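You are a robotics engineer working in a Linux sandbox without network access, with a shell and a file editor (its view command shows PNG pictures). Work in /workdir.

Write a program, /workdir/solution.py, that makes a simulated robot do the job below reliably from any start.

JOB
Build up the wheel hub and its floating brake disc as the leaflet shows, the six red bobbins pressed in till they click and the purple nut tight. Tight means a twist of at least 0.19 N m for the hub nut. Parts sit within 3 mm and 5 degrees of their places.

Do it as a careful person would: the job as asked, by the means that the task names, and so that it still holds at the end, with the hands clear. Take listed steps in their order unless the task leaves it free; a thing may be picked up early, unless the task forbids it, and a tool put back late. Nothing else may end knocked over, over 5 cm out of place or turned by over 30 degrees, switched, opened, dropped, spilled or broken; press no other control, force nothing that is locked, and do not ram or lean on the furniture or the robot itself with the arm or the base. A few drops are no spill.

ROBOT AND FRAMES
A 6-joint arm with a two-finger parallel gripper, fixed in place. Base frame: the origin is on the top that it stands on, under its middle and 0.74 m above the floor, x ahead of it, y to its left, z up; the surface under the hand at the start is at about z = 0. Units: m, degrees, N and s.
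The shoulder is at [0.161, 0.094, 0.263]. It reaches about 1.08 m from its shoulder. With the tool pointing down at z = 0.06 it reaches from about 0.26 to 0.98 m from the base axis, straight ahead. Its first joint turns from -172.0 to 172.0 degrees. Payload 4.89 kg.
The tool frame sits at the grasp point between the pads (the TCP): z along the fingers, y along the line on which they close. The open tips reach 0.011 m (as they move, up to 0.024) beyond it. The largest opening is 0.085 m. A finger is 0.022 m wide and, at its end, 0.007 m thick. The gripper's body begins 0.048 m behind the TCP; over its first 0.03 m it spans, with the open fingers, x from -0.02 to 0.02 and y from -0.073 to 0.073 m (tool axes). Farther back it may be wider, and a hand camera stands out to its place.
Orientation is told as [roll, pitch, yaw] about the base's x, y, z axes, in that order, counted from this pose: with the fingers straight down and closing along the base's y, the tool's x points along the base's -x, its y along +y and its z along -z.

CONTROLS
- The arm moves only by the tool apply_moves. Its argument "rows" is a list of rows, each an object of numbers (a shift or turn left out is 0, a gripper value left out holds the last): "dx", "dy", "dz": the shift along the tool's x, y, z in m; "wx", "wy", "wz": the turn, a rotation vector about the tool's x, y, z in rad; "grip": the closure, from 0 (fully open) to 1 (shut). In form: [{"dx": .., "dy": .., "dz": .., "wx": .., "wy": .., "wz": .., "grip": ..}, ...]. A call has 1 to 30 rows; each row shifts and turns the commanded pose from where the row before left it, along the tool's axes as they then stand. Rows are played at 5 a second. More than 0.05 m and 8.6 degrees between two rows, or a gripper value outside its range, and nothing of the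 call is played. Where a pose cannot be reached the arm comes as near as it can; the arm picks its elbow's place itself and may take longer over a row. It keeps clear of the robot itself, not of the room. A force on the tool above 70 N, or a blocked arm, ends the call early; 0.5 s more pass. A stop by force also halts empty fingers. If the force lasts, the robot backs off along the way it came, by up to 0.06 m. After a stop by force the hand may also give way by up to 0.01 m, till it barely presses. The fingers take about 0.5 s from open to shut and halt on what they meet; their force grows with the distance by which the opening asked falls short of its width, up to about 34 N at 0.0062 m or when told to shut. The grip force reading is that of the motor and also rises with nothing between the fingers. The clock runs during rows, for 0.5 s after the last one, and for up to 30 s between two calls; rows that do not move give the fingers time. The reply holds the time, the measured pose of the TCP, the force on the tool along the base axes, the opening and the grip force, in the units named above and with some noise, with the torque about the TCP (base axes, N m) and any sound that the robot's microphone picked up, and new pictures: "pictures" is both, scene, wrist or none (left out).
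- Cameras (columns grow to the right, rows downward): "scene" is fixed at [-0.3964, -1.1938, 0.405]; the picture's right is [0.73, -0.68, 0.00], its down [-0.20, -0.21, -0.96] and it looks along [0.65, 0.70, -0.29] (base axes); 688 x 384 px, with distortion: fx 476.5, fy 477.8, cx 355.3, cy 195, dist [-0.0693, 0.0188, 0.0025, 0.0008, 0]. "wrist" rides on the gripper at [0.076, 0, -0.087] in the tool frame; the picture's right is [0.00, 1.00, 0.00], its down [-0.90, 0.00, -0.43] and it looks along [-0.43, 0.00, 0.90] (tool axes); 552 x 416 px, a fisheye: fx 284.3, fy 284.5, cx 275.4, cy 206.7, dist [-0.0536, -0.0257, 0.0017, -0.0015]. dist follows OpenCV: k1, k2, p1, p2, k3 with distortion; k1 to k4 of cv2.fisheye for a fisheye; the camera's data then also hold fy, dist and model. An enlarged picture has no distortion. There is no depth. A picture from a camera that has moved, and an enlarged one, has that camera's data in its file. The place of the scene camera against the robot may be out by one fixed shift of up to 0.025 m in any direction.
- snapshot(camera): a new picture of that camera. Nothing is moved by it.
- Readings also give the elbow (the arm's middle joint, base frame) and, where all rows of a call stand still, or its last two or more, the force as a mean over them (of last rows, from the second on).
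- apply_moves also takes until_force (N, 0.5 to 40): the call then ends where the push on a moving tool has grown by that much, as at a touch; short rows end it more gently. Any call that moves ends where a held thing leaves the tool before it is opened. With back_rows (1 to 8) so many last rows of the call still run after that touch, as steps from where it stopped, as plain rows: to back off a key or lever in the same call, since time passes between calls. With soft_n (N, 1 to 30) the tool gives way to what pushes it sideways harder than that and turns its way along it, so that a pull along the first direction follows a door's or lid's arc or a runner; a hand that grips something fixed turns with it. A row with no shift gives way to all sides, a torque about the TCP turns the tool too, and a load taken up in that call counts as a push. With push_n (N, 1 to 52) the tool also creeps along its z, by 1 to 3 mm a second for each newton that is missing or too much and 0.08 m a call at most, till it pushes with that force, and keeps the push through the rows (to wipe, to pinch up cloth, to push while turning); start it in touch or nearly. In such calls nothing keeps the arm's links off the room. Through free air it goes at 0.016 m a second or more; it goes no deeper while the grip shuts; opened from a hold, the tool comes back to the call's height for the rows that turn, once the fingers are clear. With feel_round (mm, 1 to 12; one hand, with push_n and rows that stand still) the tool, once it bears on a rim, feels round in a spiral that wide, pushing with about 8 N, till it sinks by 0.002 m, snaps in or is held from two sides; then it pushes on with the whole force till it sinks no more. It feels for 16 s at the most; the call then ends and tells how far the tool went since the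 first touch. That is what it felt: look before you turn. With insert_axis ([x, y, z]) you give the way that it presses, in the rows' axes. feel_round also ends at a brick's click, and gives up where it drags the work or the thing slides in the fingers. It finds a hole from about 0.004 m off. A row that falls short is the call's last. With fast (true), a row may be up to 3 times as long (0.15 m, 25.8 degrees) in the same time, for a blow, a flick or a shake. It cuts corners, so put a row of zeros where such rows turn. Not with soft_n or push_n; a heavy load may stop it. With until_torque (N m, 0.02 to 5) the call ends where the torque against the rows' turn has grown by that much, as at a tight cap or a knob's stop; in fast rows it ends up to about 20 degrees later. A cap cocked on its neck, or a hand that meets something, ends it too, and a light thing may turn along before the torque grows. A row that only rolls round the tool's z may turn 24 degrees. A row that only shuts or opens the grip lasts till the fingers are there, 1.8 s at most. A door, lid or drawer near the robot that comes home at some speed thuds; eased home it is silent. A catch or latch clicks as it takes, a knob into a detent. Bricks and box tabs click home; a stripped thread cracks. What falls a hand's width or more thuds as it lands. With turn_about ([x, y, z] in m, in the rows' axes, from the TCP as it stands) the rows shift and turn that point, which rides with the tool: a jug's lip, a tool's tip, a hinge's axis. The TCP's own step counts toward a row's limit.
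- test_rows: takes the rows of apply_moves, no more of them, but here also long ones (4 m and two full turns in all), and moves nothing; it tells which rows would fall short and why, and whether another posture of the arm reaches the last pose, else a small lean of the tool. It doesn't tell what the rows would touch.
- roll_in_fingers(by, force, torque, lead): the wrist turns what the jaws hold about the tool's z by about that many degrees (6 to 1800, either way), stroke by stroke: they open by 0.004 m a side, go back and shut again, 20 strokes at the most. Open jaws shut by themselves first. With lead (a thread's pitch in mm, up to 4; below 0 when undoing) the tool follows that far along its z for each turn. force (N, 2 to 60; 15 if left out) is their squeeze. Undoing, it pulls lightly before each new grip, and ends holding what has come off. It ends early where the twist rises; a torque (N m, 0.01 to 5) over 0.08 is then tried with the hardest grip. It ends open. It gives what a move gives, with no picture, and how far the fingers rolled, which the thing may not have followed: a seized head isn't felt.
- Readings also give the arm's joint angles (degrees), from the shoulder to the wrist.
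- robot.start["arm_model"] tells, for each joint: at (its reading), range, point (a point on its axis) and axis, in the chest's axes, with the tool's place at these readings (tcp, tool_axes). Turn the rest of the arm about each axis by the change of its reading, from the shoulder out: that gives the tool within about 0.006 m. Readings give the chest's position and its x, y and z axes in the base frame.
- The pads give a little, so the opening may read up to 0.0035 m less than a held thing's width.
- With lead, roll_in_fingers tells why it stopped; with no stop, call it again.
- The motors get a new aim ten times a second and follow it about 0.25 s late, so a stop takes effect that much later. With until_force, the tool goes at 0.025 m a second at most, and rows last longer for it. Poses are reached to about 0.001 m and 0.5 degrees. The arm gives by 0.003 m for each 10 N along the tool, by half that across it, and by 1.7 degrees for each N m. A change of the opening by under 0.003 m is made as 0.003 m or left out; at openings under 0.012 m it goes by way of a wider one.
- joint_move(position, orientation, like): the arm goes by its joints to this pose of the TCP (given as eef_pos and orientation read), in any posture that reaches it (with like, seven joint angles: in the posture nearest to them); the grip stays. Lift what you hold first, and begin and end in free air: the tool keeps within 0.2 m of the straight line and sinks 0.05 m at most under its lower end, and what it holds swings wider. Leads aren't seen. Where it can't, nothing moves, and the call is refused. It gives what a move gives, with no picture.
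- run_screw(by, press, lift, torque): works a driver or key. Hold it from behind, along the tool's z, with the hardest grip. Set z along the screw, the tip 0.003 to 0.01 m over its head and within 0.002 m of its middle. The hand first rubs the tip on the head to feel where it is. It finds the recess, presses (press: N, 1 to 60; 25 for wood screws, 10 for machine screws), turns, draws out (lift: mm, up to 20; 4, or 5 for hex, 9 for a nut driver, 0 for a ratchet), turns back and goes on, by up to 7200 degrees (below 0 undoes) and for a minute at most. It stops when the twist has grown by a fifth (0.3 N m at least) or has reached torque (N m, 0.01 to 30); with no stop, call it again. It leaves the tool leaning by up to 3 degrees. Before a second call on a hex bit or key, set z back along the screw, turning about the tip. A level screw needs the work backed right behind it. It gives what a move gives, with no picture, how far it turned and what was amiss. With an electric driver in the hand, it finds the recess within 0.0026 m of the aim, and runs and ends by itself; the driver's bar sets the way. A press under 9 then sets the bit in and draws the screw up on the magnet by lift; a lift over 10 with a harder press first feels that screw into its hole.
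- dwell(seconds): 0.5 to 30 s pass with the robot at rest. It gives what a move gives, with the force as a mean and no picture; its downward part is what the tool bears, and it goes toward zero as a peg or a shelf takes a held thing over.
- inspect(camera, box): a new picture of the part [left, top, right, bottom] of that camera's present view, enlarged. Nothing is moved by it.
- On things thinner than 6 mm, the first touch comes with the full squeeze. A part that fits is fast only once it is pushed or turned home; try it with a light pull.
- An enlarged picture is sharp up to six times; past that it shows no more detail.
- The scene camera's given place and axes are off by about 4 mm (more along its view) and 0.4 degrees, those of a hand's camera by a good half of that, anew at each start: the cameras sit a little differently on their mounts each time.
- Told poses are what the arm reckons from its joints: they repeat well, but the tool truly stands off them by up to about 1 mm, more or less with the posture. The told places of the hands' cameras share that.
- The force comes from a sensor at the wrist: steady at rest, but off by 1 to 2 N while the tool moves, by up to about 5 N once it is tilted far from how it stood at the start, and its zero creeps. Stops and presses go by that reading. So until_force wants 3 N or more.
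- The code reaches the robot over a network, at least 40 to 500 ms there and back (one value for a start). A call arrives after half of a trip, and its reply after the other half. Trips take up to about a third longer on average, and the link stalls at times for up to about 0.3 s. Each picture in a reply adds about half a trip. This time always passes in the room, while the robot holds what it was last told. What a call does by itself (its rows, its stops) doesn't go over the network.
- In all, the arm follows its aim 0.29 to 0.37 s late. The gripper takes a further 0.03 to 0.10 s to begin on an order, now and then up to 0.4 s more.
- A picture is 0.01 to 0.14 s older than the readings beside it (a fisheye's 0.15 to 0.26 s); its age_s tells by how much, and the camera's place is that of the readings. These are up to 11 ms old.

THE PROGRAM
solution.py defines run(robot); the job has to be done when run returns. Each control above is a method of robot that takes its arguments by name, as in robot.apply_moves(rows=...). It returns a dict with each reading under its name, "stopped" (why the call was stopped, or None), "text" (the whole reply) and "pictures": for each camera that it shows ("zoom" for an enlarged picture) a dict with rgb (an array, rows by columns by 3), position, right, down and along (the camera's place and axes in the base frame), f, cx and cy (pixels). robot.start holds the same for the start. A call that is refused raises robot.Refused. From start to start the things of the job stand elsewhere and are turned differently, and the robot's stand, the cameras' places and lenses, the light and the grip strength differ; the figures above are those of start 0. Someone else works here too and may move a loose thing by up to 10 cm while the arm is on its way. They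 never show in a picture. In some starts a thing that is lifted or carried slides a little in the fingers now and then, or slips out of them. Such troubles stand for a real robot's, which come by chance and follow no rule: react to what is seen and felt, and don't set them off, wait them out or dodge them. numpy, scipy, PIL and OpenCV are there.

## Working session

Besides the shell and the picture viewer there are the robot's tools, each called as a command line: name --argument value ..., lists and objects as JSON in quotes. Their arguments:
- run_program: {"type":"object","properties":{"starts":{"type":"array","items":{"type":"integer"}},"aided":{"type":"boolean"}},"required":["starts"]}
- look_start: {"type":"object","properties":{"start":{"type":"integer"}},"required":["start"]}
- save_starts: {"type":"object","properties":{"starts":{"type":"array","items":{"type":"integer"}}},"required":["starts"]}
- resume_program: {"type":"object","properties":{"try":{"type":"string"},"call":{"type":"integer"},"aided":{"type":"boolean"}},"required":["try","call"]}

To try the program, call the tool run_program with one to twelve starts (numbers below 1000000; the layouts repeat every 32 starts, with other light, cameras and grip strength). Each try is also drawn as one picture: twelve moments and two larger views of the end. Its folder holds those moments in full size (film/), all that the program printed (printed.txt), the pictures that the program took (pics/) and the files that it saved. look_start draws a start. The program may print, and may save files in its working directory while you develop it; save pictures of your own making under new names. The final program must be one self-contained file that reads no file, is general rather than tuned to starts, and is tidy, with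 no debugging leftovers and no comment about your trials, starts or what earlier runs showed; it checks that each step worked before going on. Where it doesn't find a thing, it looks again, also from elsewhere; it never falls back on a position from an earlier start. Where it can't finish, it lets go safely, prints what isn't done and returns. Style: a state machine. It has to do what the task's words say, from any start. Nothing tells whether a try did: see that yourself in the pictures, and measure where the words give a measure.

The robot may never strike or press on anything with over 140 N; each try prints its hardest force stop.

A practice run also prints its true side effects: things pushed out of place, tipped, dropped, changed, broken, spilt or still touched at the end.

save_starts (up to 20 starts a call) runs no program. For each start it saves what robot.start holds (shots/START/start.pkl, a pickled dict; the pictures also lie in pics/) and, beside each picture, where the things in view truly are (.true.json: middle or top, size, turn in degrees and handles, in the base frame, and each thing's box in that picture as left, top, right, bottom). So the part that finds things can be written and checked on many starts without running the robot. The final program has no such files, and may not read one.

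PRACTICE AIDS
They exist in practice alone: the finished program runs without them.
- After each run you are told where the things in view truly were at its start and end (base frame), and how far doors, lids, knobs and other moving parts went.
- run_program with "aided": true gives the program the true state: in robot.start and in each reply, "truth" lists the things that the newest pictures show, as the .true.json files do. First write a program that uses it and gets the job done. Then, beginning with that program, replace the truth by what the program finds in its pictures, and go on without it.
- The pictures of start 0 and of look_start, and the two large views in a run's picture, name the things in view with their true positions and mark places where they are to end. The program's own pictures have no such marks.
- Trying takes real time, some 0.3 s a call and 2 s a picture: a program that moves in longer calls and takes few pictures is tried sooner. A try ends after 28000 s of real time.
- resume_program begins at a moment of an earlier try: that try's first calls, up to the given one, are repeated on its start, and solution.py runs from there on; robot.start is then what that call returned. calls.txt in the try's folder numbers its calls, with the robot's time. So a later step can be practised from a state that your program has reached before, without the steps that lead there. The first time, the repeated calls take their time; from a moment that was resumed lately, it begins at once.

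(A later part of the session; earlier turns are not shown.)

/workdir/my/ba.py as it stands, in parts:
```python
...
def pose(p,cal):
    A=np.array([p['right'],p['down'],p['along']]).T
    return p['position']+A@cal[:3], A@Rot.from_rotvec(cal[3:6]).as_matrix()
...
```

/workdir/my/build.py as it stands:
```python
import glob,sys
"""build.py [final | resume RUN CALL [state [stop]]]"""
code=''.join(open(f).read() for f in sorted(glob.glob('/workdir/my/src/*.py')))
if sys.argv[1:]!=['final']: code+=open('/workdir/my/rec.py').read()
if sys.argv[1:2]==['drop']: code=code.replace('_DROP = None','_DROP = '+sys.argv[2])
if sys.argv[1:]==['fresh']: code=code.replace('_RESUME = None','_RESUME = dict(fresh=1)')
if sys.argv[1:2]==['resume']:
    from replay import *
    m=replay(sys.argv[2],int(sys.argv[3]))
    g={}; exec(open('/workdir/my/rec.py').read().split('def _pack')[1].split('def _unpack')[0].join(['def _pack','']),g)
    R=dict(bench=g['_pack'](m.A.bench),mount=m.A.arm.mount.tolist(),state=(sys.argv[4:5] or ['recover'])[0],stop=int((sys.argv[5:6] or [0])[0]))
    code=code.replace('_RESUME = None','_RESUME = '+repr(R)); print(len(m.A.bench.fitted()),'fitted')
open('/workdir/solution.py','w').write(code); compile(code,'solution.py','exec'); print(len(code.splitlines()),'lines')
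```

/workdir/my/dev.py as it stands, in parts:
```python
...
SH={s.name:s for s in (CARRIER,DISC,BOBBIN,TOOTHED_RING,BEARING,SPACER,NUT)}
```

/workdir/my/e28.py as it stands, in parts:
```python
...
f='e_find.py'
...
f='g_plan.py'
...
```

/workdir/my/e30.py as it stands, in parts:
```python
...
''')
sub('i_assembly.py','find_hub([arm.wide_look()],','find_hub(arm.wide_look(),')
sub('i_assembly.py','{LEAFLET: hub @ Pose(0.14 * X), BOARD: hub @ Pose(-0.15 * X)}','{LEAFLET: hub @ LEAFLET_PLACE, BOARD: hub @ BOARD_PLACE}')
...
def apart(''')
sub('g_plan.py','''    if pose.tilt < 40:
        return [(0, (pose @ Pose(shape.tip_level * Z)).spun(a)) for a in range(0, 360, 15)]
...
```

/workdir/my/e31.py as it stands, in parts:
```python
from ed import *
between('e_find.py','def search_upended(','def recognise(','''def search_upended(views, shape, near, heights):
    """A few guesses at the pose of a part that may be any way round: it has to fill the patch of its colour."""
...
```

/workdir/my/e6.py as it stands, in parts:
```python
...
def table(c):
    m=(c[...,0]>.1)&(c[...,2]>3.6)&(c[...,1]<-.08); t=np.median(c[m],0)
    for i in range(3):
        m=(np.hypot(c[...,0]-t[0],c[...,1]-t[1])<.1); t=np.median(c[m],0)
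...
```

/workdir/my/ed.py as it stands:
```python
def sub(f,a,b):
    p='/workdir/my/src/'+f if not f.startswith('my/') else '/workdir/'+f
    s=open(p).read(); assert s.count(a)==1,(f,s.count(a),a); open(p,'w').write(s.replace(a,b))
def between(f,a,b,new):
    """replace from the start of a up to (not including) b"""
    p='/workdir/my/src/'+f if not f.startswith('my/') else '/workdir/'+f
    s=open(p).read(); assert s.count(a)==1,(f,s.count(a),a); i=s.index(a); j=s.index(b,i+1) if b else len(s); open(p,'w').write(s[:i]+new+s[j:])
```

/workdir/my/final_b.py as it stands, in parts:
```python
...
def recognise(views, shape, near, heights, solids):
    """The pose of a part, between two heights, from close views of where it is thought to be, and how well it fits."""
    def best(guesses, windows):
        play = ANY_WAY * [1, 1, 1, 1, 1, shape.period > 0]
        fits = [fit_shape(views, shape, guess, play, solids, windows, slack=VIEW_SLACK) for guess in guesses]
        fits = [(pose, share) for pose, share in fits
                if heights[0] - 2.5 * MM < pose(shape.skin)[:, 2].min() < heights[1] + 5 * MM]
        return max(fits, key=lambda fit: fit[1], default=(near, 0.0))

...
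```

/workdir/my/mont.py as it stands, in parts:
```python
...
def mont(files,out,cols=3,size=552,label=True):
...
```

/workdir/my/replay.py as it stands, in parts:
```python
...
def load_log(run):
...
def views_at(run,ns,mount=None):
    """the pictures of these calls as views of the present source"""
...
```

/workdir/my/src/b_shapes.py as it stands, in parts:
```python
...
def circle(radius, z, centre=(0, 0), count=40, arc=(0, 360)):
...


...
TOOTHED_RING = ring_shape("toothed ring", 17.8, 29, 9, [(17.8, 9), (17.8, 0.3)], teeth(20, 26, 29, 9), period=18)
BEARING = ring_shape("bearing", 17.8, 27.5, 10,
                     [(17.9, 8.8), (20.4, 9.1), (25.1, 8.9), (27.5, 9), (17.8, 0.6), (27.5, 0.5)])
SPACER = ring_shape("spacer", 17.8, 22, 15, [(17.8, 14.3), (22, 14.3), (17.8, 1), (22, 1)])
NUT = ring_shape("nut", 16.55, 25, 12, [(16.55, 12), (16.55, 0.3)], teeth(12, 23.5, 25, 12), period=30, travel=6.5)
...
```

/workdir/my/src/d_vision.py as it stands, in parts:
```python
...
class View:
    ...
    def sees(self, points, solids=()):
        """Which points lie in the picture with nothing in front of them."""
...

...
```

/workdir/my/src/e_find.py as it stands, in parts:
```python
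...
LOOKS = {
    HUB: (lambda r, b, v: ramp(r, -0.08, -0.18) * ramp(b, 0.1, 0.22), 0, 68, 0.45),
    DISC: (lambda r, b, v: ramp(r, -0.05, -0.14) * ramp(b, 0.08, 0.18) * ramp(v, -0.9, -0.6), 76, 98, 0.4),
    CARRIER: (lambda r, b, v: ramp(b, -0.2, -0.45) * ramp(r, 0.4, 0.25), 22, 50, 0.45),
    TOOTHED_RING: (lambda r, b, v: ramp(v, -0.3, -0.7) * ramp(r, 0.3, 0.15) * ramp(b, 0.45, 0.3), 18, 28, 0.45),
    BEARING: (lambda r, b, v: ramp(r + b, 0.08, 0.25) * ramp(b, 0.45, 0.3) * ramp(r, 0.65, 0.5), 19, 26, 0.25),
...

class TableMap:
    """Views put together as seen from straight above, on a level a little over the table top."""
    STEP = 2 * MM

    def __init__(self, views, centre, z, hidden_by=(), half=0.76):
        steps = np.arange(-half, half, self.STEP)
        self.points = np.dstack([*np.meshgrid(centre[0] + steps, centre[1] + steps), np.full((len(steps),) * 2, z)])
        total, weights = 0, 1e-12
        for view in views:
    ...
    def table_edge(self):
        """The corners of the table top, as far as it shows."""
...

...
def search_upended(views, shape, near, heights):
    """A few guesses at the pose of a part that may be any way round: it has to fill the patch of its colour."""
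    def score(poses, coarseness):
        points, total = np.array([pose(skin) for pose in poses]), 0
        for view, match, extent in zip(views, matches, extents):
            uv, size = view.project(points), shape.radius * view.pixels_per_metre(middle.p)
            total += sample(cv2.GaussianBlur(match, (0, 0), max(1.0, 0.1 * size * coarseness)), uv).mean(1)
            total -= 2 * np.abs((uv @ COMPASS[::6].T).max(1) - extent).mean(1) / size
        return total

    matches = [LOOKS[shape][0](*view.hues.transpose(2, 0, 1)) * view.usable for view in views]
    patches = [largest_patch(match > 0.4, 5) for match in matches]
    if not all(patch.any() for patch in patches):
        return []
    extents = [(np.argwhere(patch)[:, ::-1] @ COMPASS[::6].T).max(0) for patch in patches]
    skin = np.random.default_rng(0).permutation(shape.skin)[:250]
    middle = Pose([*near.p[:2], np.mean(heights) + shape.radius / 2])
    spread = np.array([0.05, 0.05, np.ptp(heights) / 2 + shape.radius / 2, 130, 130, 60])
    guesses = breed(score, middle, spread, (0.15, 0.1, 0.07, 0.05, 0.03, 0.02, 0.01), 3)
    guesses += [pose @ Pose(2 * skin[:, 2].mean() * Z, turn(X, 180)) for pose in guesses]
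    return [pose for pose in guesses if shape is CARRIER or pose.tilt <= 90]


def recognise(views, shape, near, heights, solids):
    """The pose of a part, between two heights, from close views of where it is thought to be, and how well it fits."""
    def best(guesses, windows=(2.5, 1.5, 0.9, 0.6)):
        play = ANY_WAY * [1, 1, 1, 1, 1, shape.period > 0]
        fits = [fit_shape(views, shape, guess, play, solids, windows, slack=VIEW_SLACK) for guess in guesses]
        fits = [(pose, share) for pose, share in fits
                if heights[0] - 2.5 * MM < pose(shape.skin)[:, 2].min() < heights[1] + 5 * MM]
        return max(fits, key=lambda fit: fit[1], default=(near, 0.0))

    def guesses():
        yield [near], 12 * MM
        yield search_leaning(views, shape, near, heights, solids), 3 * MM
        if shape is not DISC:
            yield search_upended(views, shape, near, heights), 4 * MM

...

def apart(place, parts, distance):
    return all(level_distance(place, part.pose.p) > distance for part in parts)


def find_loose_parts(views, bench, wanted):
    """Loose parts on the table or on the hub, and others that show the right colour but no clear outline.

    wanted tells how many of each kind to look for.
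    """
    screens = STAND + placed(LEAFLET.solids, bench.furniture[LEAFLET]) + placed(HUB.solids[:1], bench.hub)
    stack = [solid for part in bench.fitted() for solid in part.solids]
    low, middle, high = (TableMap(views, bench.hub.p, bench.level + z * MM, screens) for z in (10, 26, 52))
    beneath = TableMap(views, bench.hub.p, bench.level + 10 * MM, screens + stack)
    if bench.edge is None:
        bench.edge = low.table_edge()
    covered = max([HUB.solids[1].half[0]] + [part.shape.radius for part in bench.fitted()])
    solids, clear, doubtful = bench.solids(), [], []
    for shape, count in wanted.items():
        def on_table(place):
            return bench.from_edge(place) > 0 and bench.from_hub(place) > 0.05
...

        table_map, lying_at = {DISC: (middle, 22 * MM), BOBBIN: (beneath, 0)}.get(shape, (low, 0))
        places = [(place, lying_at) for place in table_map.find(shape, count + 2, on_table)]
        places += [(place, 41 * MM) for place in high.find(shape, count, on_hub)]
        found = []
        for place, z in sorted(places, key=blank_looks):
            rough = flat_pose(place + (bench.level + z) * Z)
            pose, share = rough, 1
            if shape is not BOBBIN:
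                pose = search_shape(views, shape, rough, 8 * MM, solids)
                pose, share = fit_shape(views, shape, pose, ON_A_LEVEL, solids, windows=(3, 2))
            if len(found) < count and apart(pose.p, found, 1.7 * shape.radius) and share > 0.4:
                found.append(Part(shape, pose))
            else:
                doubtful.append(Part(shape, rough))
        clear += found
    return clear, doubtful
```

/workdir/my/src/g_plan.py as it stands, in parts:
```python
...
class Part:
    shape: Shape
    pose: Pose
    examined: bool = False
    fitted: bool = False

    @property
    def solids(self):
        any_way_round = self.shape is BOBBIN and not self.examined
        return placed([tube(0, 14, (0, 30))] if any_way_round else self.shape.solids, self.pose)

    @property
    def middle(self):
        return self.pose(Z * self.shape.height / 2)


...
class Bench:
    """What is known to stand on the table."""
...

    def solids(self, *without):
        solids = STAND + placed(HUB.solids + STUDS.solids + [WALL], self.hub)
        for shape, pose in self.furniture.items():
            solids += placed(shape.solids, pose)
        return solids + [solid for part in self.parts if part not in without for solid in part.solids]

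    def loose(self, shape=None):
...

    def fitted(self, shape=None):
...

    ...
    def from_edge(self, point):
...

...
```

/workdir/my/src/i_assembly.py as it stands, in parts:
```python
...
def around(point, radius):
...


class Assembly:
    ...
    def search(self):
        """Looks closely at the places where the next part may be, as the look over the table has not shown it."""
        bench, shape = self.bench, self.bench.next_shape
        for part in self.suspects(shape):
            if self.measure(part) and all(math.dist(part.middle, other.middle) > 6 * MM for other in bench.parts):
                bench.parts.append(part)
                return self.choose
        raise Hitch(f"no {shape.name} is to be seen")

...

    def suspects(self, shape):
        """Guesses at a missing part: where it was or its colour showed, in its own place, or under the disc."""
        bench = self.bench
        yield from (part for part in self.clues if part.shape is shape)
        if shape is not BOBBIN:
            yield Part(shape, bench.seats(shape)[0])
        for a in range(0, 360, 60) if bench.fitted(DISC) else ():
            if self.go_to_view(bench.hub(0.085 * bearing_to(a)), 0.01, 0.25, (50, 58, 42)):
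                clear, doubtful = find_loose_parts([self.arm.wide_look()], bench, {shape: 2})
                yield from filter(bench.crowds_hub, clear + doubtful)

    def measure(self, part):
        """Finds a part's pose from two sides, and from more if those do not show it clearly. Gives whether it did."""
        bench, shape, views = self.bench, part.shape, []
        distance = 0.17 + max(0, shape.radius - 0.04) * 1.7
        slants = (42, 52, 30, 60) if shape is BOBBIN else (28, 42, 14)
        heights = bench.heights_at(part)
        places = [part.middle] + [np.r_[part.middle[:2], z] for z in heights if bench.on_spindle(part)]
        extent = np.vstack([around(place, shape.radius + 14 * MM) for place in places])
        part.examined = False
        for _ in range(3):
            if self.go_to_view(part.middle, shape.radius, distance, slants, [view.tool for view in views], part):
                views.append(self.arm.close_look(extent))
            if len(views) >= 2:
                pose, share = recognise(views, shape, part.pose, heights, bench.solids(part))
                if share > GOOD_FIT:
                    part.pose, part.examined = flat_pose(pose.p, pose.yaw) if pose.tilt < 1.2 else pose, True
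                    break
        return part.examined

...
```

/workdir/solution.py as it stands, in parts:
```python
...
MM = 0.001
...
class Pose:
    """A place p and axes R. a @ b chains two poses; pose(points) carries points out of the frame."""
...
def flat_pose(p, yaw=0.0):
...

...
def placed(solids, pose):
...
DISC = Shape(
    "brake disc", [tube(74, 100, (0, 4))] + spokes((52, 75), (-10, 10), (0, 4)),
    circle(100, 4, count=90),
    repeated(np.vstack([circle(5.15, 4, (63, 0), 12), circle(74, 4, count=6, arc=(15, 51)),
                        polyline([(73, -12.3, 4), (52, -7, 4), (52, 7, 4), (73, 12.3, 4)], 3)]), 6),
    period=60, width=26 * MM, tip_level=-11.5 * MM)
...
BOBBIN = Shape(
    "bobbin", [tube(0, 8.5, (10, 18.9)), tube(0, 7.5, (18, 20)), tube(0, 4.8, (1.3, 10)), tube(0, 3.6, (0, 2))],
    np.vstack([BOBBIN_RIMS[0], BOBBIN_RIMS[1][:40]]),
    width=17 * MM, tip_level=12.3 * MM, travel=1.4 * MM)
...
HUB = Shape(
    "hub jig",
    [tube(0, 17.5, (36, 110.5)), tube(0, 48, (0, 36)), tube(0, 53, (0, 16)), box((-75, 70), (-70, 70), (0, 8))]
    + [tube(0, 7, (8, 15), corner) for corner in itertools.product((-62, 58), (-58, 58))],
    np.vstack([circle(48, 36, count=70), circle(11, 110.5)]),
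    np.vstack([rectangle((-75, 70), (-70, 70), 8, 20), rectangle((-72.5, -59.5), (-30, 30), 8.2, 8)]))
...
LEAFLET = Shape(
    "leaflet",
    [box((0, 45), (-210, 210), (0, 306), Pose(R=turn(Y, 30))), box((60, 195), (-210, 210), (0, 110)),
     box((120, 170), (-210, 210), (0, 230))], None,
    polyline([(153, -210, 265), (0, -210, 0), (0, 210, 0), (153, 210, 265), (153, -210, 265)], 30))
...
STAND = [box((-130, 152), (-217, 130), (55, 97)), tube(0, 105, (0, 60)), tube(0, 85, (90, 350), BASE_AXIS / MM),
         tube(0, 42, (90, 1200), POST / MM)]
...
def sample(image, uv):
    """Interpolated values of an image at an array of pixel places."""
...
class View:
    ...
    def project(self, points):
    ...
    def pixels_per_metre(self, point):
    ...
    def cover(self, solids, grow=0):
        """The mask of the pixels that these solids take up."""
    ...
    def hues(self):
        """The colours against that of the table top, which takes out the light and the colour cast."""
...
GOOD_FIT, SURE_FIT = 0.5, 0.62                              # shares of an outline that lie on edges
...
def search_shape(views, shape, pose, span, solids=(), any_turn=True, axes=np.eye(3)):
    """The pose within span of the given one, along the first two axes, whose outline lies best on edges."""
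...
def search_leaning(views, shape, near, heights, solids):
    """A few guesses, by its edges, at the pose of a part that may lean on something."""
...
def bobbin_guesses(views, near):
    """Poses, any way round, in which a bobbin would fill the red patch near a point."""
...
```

View /workdir/my/a.png

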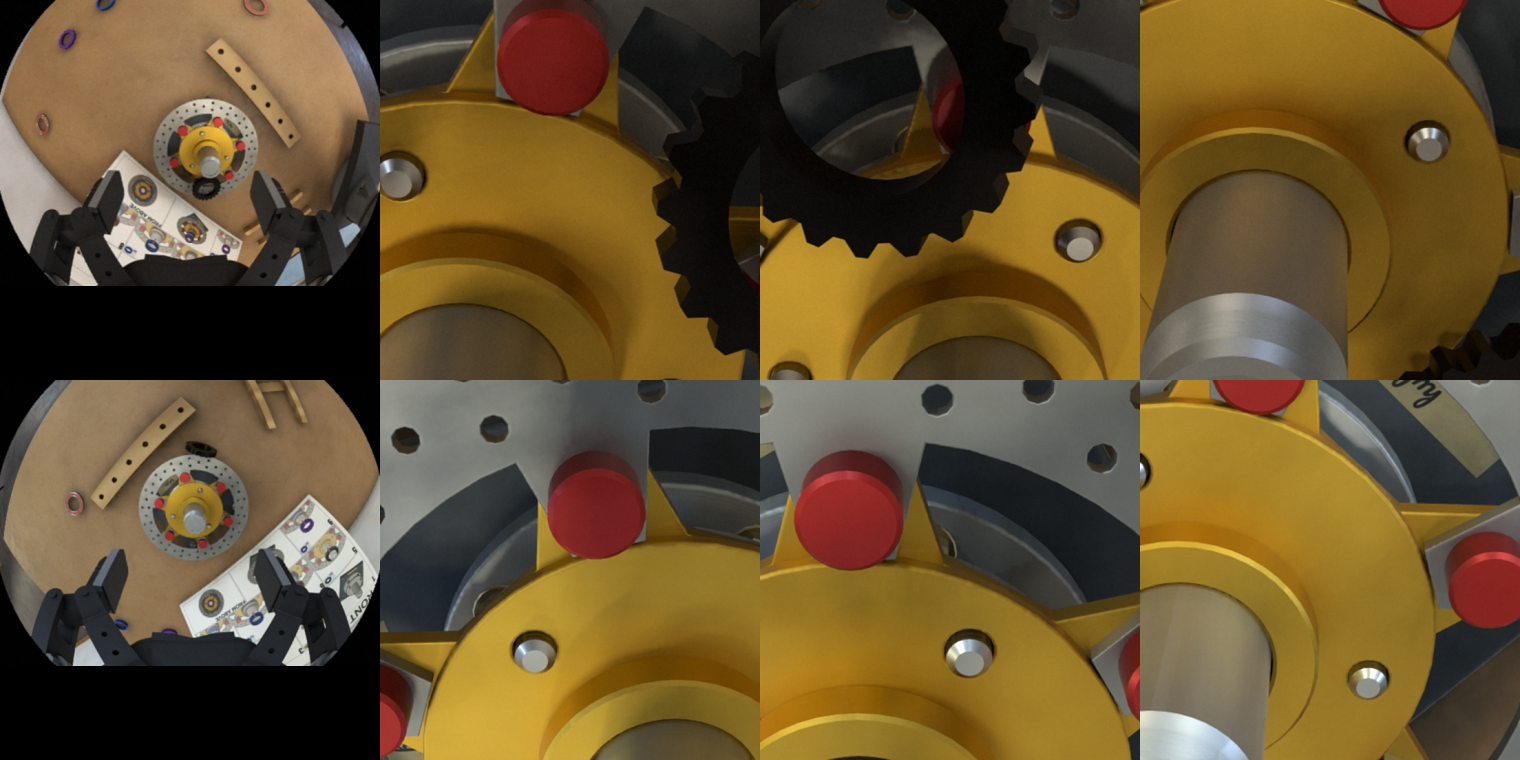

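```bash
cd /workdir/my && cat > e32.py <<'E'
from ed import *
sub('e_find.py','''    def best(guesses, windows=(2.5, 1.5, 0.9, 0.6)):''','''    def best(guesses, windows):''')
between('e_find.py','    def guesses():','\n\ndef apart(','''    def polished(guesses, span):
        near_edges = [search_shape(views, shape, guess, span, solids, axes=guess.R) for guess in guesses]
        return best(near_edges, (2.5, 1.5, 0.9, 0.6))

    if shape is BOBBIN:
        return best(bobbin_guesses(views, near(13 * MM * Z)), (1.2, 0.7, 0.5))
    fit = polished([near], 12 * MM)
    if fit[1] < SURE_FIT:
        fit = max(fit, polished(search_leaning(views, shape, near, heights, solids), 3 * MM), key=lambda fit: fit[1])
    if fit[1] < SURE_FIT and shape is not DISC:
        upended = polished(search_upended(views, shape, near, heights), 4 * MM)
        fit = upended if upended[1] > SURE_FIT else fit
    return fit
''')
s=open('/workdir/my/src/e_find.py').read().rstrip('\n')+'''


def find_strays(views, bench, shape, most=3):
    """Guesses at a part that lies in an odd way: the places over the table where the views agree on its colour."""
    steps = np.arange(-0.6, 0.6, 6 * MM)
    places = bench.hub(np.stack(np.meshgrid(steps, steps, np.arange(0.01, 0.12, 0.015)), -1).reshape(-1, 3))
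    shown, seen = 0, 0
    for view in views:
        free, uv = view.usable * ~view.cover(bench.screens, grow=1), view.project(places)
        match = LOOKS[shape][0](*view.hues.transpose(2, 0, 1)) * free
        match = cv2.GaussianBlur(match, (0, 0), 0.6 * shape.radius * view.pixels_per_metre(bench.hub.p))
        shown, seen = shown + np.sqrt(sample(match, uv)), seen + sample(free, uv)
    score, strays = shown / (seen + 1), []
    for place in places[np.argsort(-score)[:(score > 0.25).sum()]]:
        if len(strays) < most and bench.from_edge(place) > 0.01 and apart(place, strays + bench.loose(), 0.035):
            strays.append(Part(shape, flat_pose(place - shape.height / 2 * Z)))
    return strays


'''
open('/workdir/my/src/e_find.py','w').write(s)
sub('e_find.py',"    screens = STAND + placed(LEAFLET.solids, bench.furniture[LEAFLET]) + placed(HUB.solids[:1], bench.hub)\n    stack = [solid for part in bench.fitted() for solid in part.solids]\n",
"    screens, stack = bench.screens, [solid for part in bench.fitted() for solid in part.solids]\n")
sub('g_plan.py','''    def solids(self, *without):''','''    @property
    def screens(self):
        """The tall things that hide some of the table."""
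        return STAND + placed(LEAFLET.solids, self.furniture[LEAFLET]) + placed(HUB.solids[:1], self.hub)

    def solids(self, *without):''')
between('i_assembly.py','    def suspects(','        if shape is not BOBBIN:','''    def suspects(self, shape):
        """Guesses at a missing part: where its colour shows or it was, in its own place, or under the disc."""
        bench = self.bench
        yield from find_strays(self.overviews, bench, shape)
        yield from (part for part in self.clues if part.shape is shape)
''')
E
python3 e32.py; cat > t_stray.py <<'E'
from replay import *
import time
# every drop of the stress runs: where the part was then found, and what find_strays says
def bench_of(m):
    b=m.A.bench; P=lambda p:Pose(p.p,p.R); S={v.name:v for v in vars(sol).values() if isinstance(v,Shape)}
    return Bench(P(b.hub),{S[k.name]:P(v) for k,v in b.furniture.items()},[Part(S[p.shape.name],P(p.pose),p.examined,p.fitted) for p in b.parts],edge=b.edge)
def collect(run):
    cv2.setNumThreads(1)
    src=open(f'/workdir/runs/{run}/solution.py').read(); t=open(f'/workdir/runs/{run}/dev.txt').read(); out=[]
    mount=re.search(r'hub \((.*?),(.*?),(.*?)\)y(.*?)t',t); hub=flat_pose(np.array([float(x) for x in mount.groups()[:3]])*MM,float(mount[4]))
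    lf=re.search(r'leaflet \((.*?),(.*?),',t); L=load_log(run)
    for d in re.finditer(r'#(\d+) DROP.*\n.*the (.*) slipped',t):
        n=int(d[1]); ns=[k for k in range(n,n+40) if k<len(L) and L[k][0]=='snapshot'][:6]
        g=re.search(r'rec \w+ \((.*?),(.*?),(.*?)\)y.*?t(.*?) .*s=0.[789]',t[d.end():].split('DROP')[0])
        out.append((run,n,d[2],ns,hub,hub@Pose([float(lf[1])*MM,float(lf[2])*MM,0]),g and [float(x) for x in g.groups()]))
    return out
for run in sys.argv[1:]:
    for run,n,name,ns,hub,leaf,T in collect(run):
        V=views_at(run,ns); b=Bench(hub,{LEAFLET:leaf}); b.edge=TableMap(V,hub.p,.01,b.screens).table_edge(); t=time.time()
        F=find_strays(V,b,SH[name])
        print(run[-3:],n,name[:6],T and [round(x) for x in T],[(f.middle*1000).round().astype(int).tolist() if not T else round(math.dist(f.pose.p*1000,T[:3])) for f in F])
print(time.time()-t)
E
python3 t_stray.py 047_start339 047_start341 047_start333 047_start334 046_start320 046_start334
```

```text
339 511 toothe [583, -179, 50, 16] [60, 86, 472]
339 594 toothe [478, -236, 39, 64] [146, 127, 594]
341 559 toothe [246, -458, 46, 0] [403, 336, 438]
341 600 toothe None [[169, -166, 70], [348, -454, 100], [354, -490, 55]]
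333 479 toothe [226, -525, 0, 0] [375, 546, 510]
333 577 toothe [389, -502, 51, 12] [436, 466, 398]
333 686 spacer [307, -552, 45, 0] [476, 474, 509]
333 724 spacer [305, -542, 45, 0] [488, 448, 692]
333 796 bearin [331, -461, 90, 0] [20, 24, 601]
333 935 nut [364, -379, 45, 0] [15, 164, 208]
333 974 nut [290, -396, 45, 0] [11, 49, 48]
334 483 toothe [51, 410, 50, 18] [278, 94, 297]
334 538 toothe [92, 538, 50, 15] [411, 443, 369]
334 632 bearin [79, 520, 50, 11] [56, 50, 702]
334 673 bearin [43, 461, 44, 1] [77, 106, 579]
334 747 spacer [57, 487, 44, 1] [55, 491, 460]
334 787 spacer [4, 278, 0, 0] [619, 634, 588]
334 898 nut [44, 521, 45, 1] [25, 61, 123]
334 938 nut [50, 597, 0, 1] [7, 405, 441]
320 103 carrie [331, -454, 10, 8] [55, 65, 66]
320 146 carrie [158, -395, 25, 21] [95, 129, 96]
320 232 carrie [394, -142, 1, 0] [104, 134, 150]
334 103 carrie [76, 397, 26, 23] [61, 117, 112]
334 153 carrie [411, 400, 0, 0] [107, 71, 25]
334 193 carrie [26, 404, 20, 15] [93, 113, 76]
0.3040282726287842
```

```bash
cd /workdir/my && cat > t_hue.py <<'E'
from replay import *
import sys; sys.argv=sys.argv[:1]
from t_stray import collect
E
sed -i 's/^for run in sys.argv\[1:\]:/t=0\nfor run in sys.argv[1:]:/; s/^print(time.time()-t)//' t_stray.py; cat >> t_hue.py <<'E'
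ims=[]
for run,k,i in (('047_start339',1,2),('047_start341',1,2),('047_start333',3,2),('047_start334',2,2)):
    run,n,name,ns,hub,leaf,T=collect(run)[k]; v=views_at(run,ns)[i]; r,b,l=v.hues.transpose(2,0,1)
    free=v.usable*~v.cover(Bench(hub,{LEAFLET:leaf}).screens,grow=1)
    ims.append(v.rgb[...,::-1]); ims.append((255*LOOKS[SH[name]][0](r,b,l)*free).astype(np.uint8)[...,None].repeat(3,2))
mont(ims,'a.png',4,400)
# hues of the parts themselves over many runs
for run in [os.path.basename(d) for d in sorted(glob.glob('/workdir/runs/041_*'))]:
    t=open(f'/workdir/runs/{run}/dev.txt').read(); L=load_log(run); a=int(re.search(r'#(\d+) \d+s survey',t)[1]); V=views_at(run,[k for k in range(a+1,a+30) if L[k][0]=='snapshot'][:6]); line=re.search(r'carr\[.*',t)[0]; out=[]
    for key,sh,rad in (('toot',TOOTHED_RING,22),('spac',SPACER,20),('bear',BEARING,23),('nut',NUT,20)):
        p=np.array(re.search(key+r'\[(.*?)\]',line)[1].split(','),float)*MM; P=circle(rad,sh.height/MM)[:,:3]+p
        H=np.vstack([sample(v.hues,v.project(P))[v.sees(P)] for v in V]); out.append(np.median(H,0).round(2))
    print(run[-3:],*out)
E
python3 t_hue.py
```

```text
320 [-0.1   0.18 -1.06] [-0.33  0.63 -0.34] [ 0.21  0.12 -0.1 ] [ 0.15  0.88 -0.13]
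321 [-0.1   0.15 -1.05] [-0.31  0.66 -0.32] [ 0.21  0.13 -0.07] [ 0.18  0.97 -0.14]
322 [-0.12  0.15 -1.25] [-0.34  0.66 -0.35] [ 0.19  0.11 -0.19] [ 0.16  0.9  -0.21]
323 [-0.09  0.13 -1.09] [-0.27  0.64 -0.26] [ 0.25  0.14 -0.08] [ 0.19  0.99 -0.32]
324 [-0.12  0.17 -0.86] [-0.33  0.69 -0.31] [ 0.25  0.13 -0.03] [ 0.2   1.   -0.31]
325 [-0.15  0.22 -0.97] [-0.4   0.69 -0.22] [ 0.33  0.08 -0.06] [ 0.17  0.91 -0.27]
326 [-0.13  0.17 -1.39] [-0.33  0.58 -0.19] [ 0.2   0.1  -0.14] [ 0.04  0.66 -0.04]
327 [-0.06  0.13 -1.39] [-0.3   0.64 -0.27] [ 0.24  0.15 -0.04] [ 0.19  1.01 -0.29]Traceback (most recent call last):
  File "/workdir/my/t_hue.py", line 14, in <module>
    p=np.array(re.search(key+r'\[(.*?)\]',line)[1].split(','),float)*MM; P=circle(rad,sh.height/MM)[:,:3]+p
               ~~~~~~~~~~~~~~~~~~~~~~~~~~~~~~~~^^^
TypeError: 'NoneType' object is not subscriptable
```

View /workdir/my/a.png

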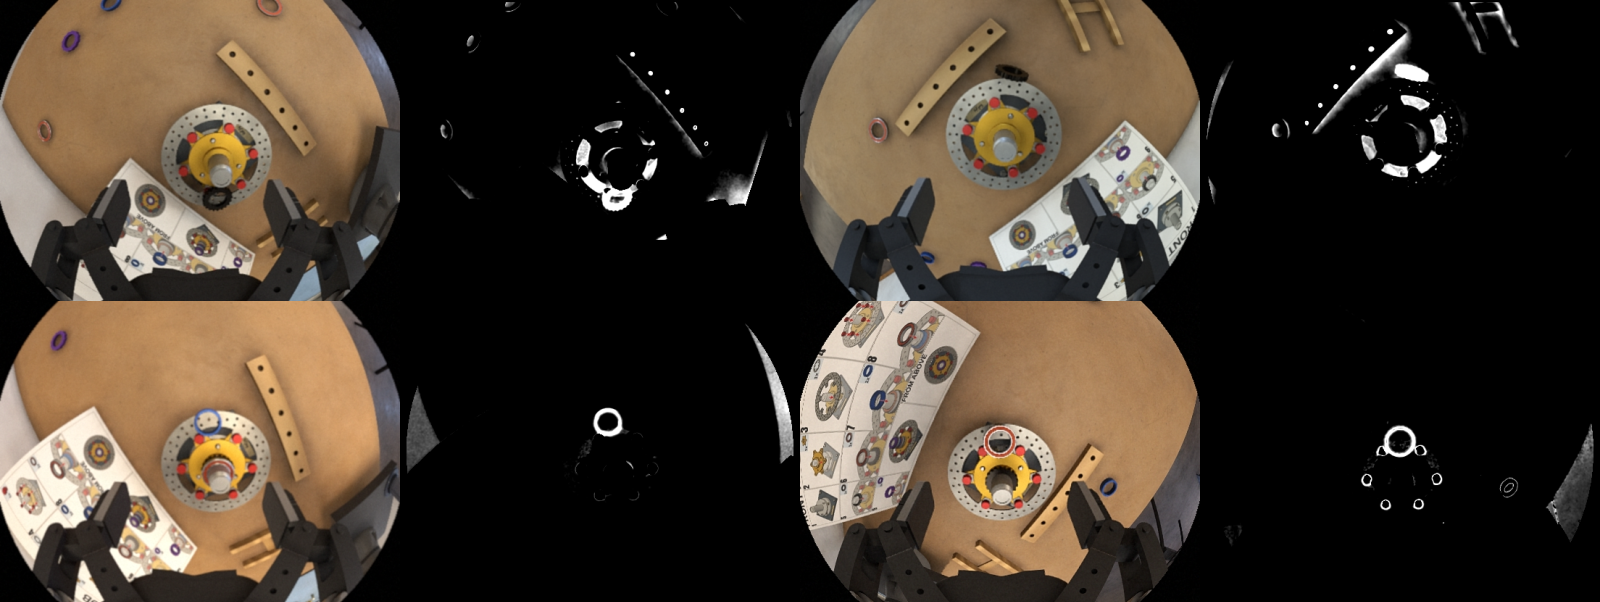

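```bash
cd /workdir/my && cat > e33.py <<'E'
from ed import *
between('e_find.py','    shown, seen = 0, 0\n','    for place in places[np.argsort','''    shown, seen = 0, 1
    for view in views:
        free, uv = view.usable * ~view.cover(bench.screens, grow=1), view.project(places)
        match = LOOKS[shape][0](*(view.hues * np.float32([1, 1, 0.55])).transpose(2, 0, 1))
        size = shape.radius * view.pixels_per_metre(bench.hub.p)
        spots = cv2.GaussianBlur(match * free, (0, 0), 0.6 * size) - cv2.GaussianBlur(match * free, (0, 0), 1.5 * size)
        shown, seen = shown + sample(np.sqrt(spots.clip(0)) * free, uv), seen + sample(free, uv)
    score, strays = shown / seen, []
''')
sub('e_find.py','(score > 0.25).sum()','(score > 0.15).sum()')
E
python3 e33.py;  python3 t_stray.py 047_start339 047_start341 047_start333 047_start334 046_start320 046_start334
```

```text
339 511 toothe [583, -179, 50, 16] [25, 19, 34]
339 594 toothe [478, -236, 39, 64] [184, 174, 209]
341 559 toothe [246, -458, 46, 0] [31, 27, 559]
341 600 toothe None [[258, -376, 25], [294, -376, 10], [247, 44, 115]]
333 479 toothe [226, -525, 0, 0] [16, 41, 38]
333 577 toothe [389, -502, 51, 12] [41, 47, 66]
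333 686 spacer [307, -552, 45, 0] [15, 26, 456]
333 724 spacer [305, -542, 45, 0] [443, 25, 417]
333 796 bearin [331, -461, 90, 0] [80, 65, 78]
333 935 nut [364, -379, 45, 0] [17, 25, 27]
333 974 nut [290, -396, 45, 0] [29, 26, 87]
334 483 toothe [51, 410, 50, 18] [5, 57, 48]
334 538 toothe [92, 538, 50, 15] [19, 18, 589]
334 632 bearin [79, 520, 50, 11] [24, 25, 363]
334 673 bearin [43, 461, 44, 1] [15, 428, 612]
334 747 spacer [57, 487, 44, 1] [20, 22, 478]
334 787 spacer [4, 278, 0, 0] [6, 69, 544]
334 898 nut [44, 521, 45, 1] [11, 44, 41]
334 938 nut [50, 597, 0, 1] [7, 120, 31]
320 103 carrie [331, -454, 10, 8] [12, 32, 42]
320 146 carrie [158, -395, 25, 21] [9, 44, 44]
320 232 carrie [394, -142, 1, 0] [6, 51, 31]
334 103 carrie [76, 397, 26, 23] [12, 32, 35]
334 153 carrie [411, 400, 0, 0] [9, 56, 37]
334 193 carrie [26, 404, 20, 15] [84, 79, 95]
```

```bash
cd /workdir/my && cat > e34.py <<'E'
from ed import *
sub('e_find.py','class TableMap:','''def colour_match(view, shape):
    """From 0 to 1, how surely each pixel of a view has the colour of this kind. Mere shade is not taken for black."""
    red, blue, brightness = view.hues.transpose(2, 0, 1)
    return LOOKS[shape][0](red, blue, 0.55 * brightness) * view.usable


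class TableMap:''')
sub('e_find.py',"[LOOKS[shape][0](*view.hues.transpose(2, 0, 1)) * view.usable for view in views]","[colour_match(view, shape) for view in views]")
between('e_find.py',"        match = LOOKS[shape][0](*(view.hues *","        shown, seen = shown +",'''        match, size = colour_match(view, shape) * free, shape.radius * view.pixels_per_metre(bench.hub.p)
        spots = cv2.GaussianBlur(match, (0, 0), 0.6 * size) - cv2.GaussianBlur(match, (0, 0), 1.5 * size)
''')
sub('e_find.py','shape, most=3):','shape, most=2):')
sub('e_find.py','''bench.from_edge(place) > 0.01 and apart(place, strays + bench.loose(), 0.035):''','''bench.from_edge(place) > 0.01 and apart(place, strays, 0.06):''')
sub('i_assembly.py','''        yield from find_strays(self.overviews, bench, shape)
''','''        if shape not in (DISC, BOBBIN):
            yield from find_strays(self.overviews, bench, shape)
''')
sub('i_assembly.py','''            if self.measure(part) and all(math.dist(part.middle, other.middle) > 6 * MM for other in bench.parts):
''','''            found = self.measure(part, margin=(14 if shape is BOBBIN else 32) * MM)
            if found and all(math.dist(part.middle, other.middle) > 6 * MM for other in bench.parts):
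''')
sub('i_assembly.py','def measure(self, part):','def measure(self, part, margin=14 * MM):')
sub('i_assembly.py','around(place, shape.radius + 14 * MM) for place','around(place, shape.radius + margin) for place')
E
python3 e34.py; python3 lint.py; cd ..; grep -n "DROP" runs/047_start341/dev.txt | tail -1; sed -n 598,612p runs/047_start341/calls.txt; python3 my/build.py resume 047_start341 602 recover 9
```

```text
2135 lines; >100:210 >110:78 >120:0 >130:0
223:      #600 DROP at [0.3152, -0.433, 0.1808]
598 1169.3 s apply_moves
599 1170.2 s test_rows
600 1174.2 s apply_moves
601 1176.2 s apply_moves
602 1178.3 s apply_moves
603 1179.7 s apply_moves
604 1181.3 s apply_moves
605 1182.9 s dwell
606 1187.3 s apply_moves
607 1188.3 s test_rows
608 1193.1 s apply_moves
609 1194.7 s apply_moves
610 1194.9 s snapshot
611 1195.2 s test_rows
612 1198.9 s apply_moves
8 fitted
2261 linesEnd('out of step at 560: apply_moves vs dwell')
```

```bash
cd /workdir; ls; ls my my/src; wc -l my/src/*; cat my/build.py; ls runs | tail -30
```

```text
my
pics
runs
shots
solution.py
start0
my:
a.png
b.png
b0.png
b1.png
b2.png
b3.png
b4.png
b5.png
ba.py
ba2.py
ba3.py
ba_hub.py
base.py
build.py
c.png
d.png
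d_vision.bak
dev.py
disc.py
dump.py
e1.py
e10.py
e11.py
e12.py
e13.py
e14.py
e15.py
e16.py
e17.py
e18.py
e19.py
e2.py
e20.py
e21.py
e22.py
e23.py
e24.py
e25.py
e26.py
e27.py
e28.py
e29.py
e3.py
e30.py
e31.py
e32.py
e33.py
e34.py
e4.py
e5.py
e6.py
e7.py
e8.py
e9.py
ed.py
final_a.py
final_b.py
fits
fits_018_start1.pkl
fits_018_start11.pkl
fits_018_start2.pkl
fits_018_start5.pkl
hand.py
health.py
hold.py
hub.pkl
hubpar.pkl
keepfits.py
layouts.png
layouts.py
lint.py
m0.png
m1.png
mont.py
moves.py
o1.txt
o2.txt
o_1.txt
o_2.txt
o_3.txt
o_4.txt
reach.pkl
reach.py
reach2.py
reach_pts.pkl
rec.py
replay.py
rows_8607.pkl
rows_8609.pkl
sight_023_start19.pkl
sight_023_start26.pkl
slides.py
src
src_036
src_038
t.py
t2.py
t3.py
t_awk.py
t_cal.py
t_hub.py
t_hub2.py
t_hue.py
t_margin.py
t_rec.py
t_rows.py
t_slip.py
t_start.py
t_steep.py
t_stock.py
t_stray.py
t_tow.py
t_under.py
t_under2.py
t_wall.py
tp.py
tp1.txt
tp2.txt
tp_0.txt
tp_16.txt
tp_24.txt
tp_8.txt

my/src:
a_geometry.py
b_shapes.py
c_robot.py
d_vision.py
e_find.py
g_plan.py
h_arm.py
i_assembly.py
   116 my/src/a_geometry.py
   192 my/src/b_shapes.py
   112 my/src/c_robot.py
   328 my/src/d_vision.py
   242 my/src/e_find.py
   504 my/src/g_plan.py
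   127 my/src/h_arm.py
   514 my/src/i_assembly.py
  2135 total
import glob,sys
"""build.py [final | resume RUN CALL [state [stop]]]"""
code=''.join(open(f).read() for f in sorted(glob.glob('/workdir/my/src/*.py')))
if sys.argv[1:]!=['final']: code+=open('/workdir/my/rec.py').read()
if sys.argv[1:2]==['drop']: code=code.replace('_DROP = None','_DROP = '+sys.argv[2])
if sys.argv[1:]==['fresh']: code=code.replace('_RESUME = None','_RESUME = dict(fresh=1)')
if sys.argv[1:2]==['resume']:
    from replay import *
    m=replay(sys.argv[2],int(sys.argv[3]))
    g={}; exec(open('/workdir/my/rec.py').read().split('def _pack')[1].split('def _unpack')[0].join(['def _pack','']),g)
    R=dict(bench=g['_pack'](m.A.bench),mount=m.A.arm.mount.tolist(),state=(sys.argv[4:5] or ['recover'])[0],stop=int((sys.argv[5:6] or [0])[0]))
    code=code.replace('_RESUME = None','_RESUME = '+repr(R)); print(len(m.A.bench.fitted()),'fitted')
open('/workdir/solution.py','w').write(code); compile(code,'solution.py','exec'); print(len(code.splitlines()),'lines')
041_start330
041_start331
042_start328
043_start332
043_start333
043_start334
043_start335
043_start336
043_start337
043_start338
043_start339
043_start340
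043_start341
044_start339
045_start320
045_start323
045_start332
045_start334
045_start336
045_start339
046_start320
046_start323
046_start334
046_start336
046_start339
047_start323
047_start333
047_start334
047_start339
047_start341
```

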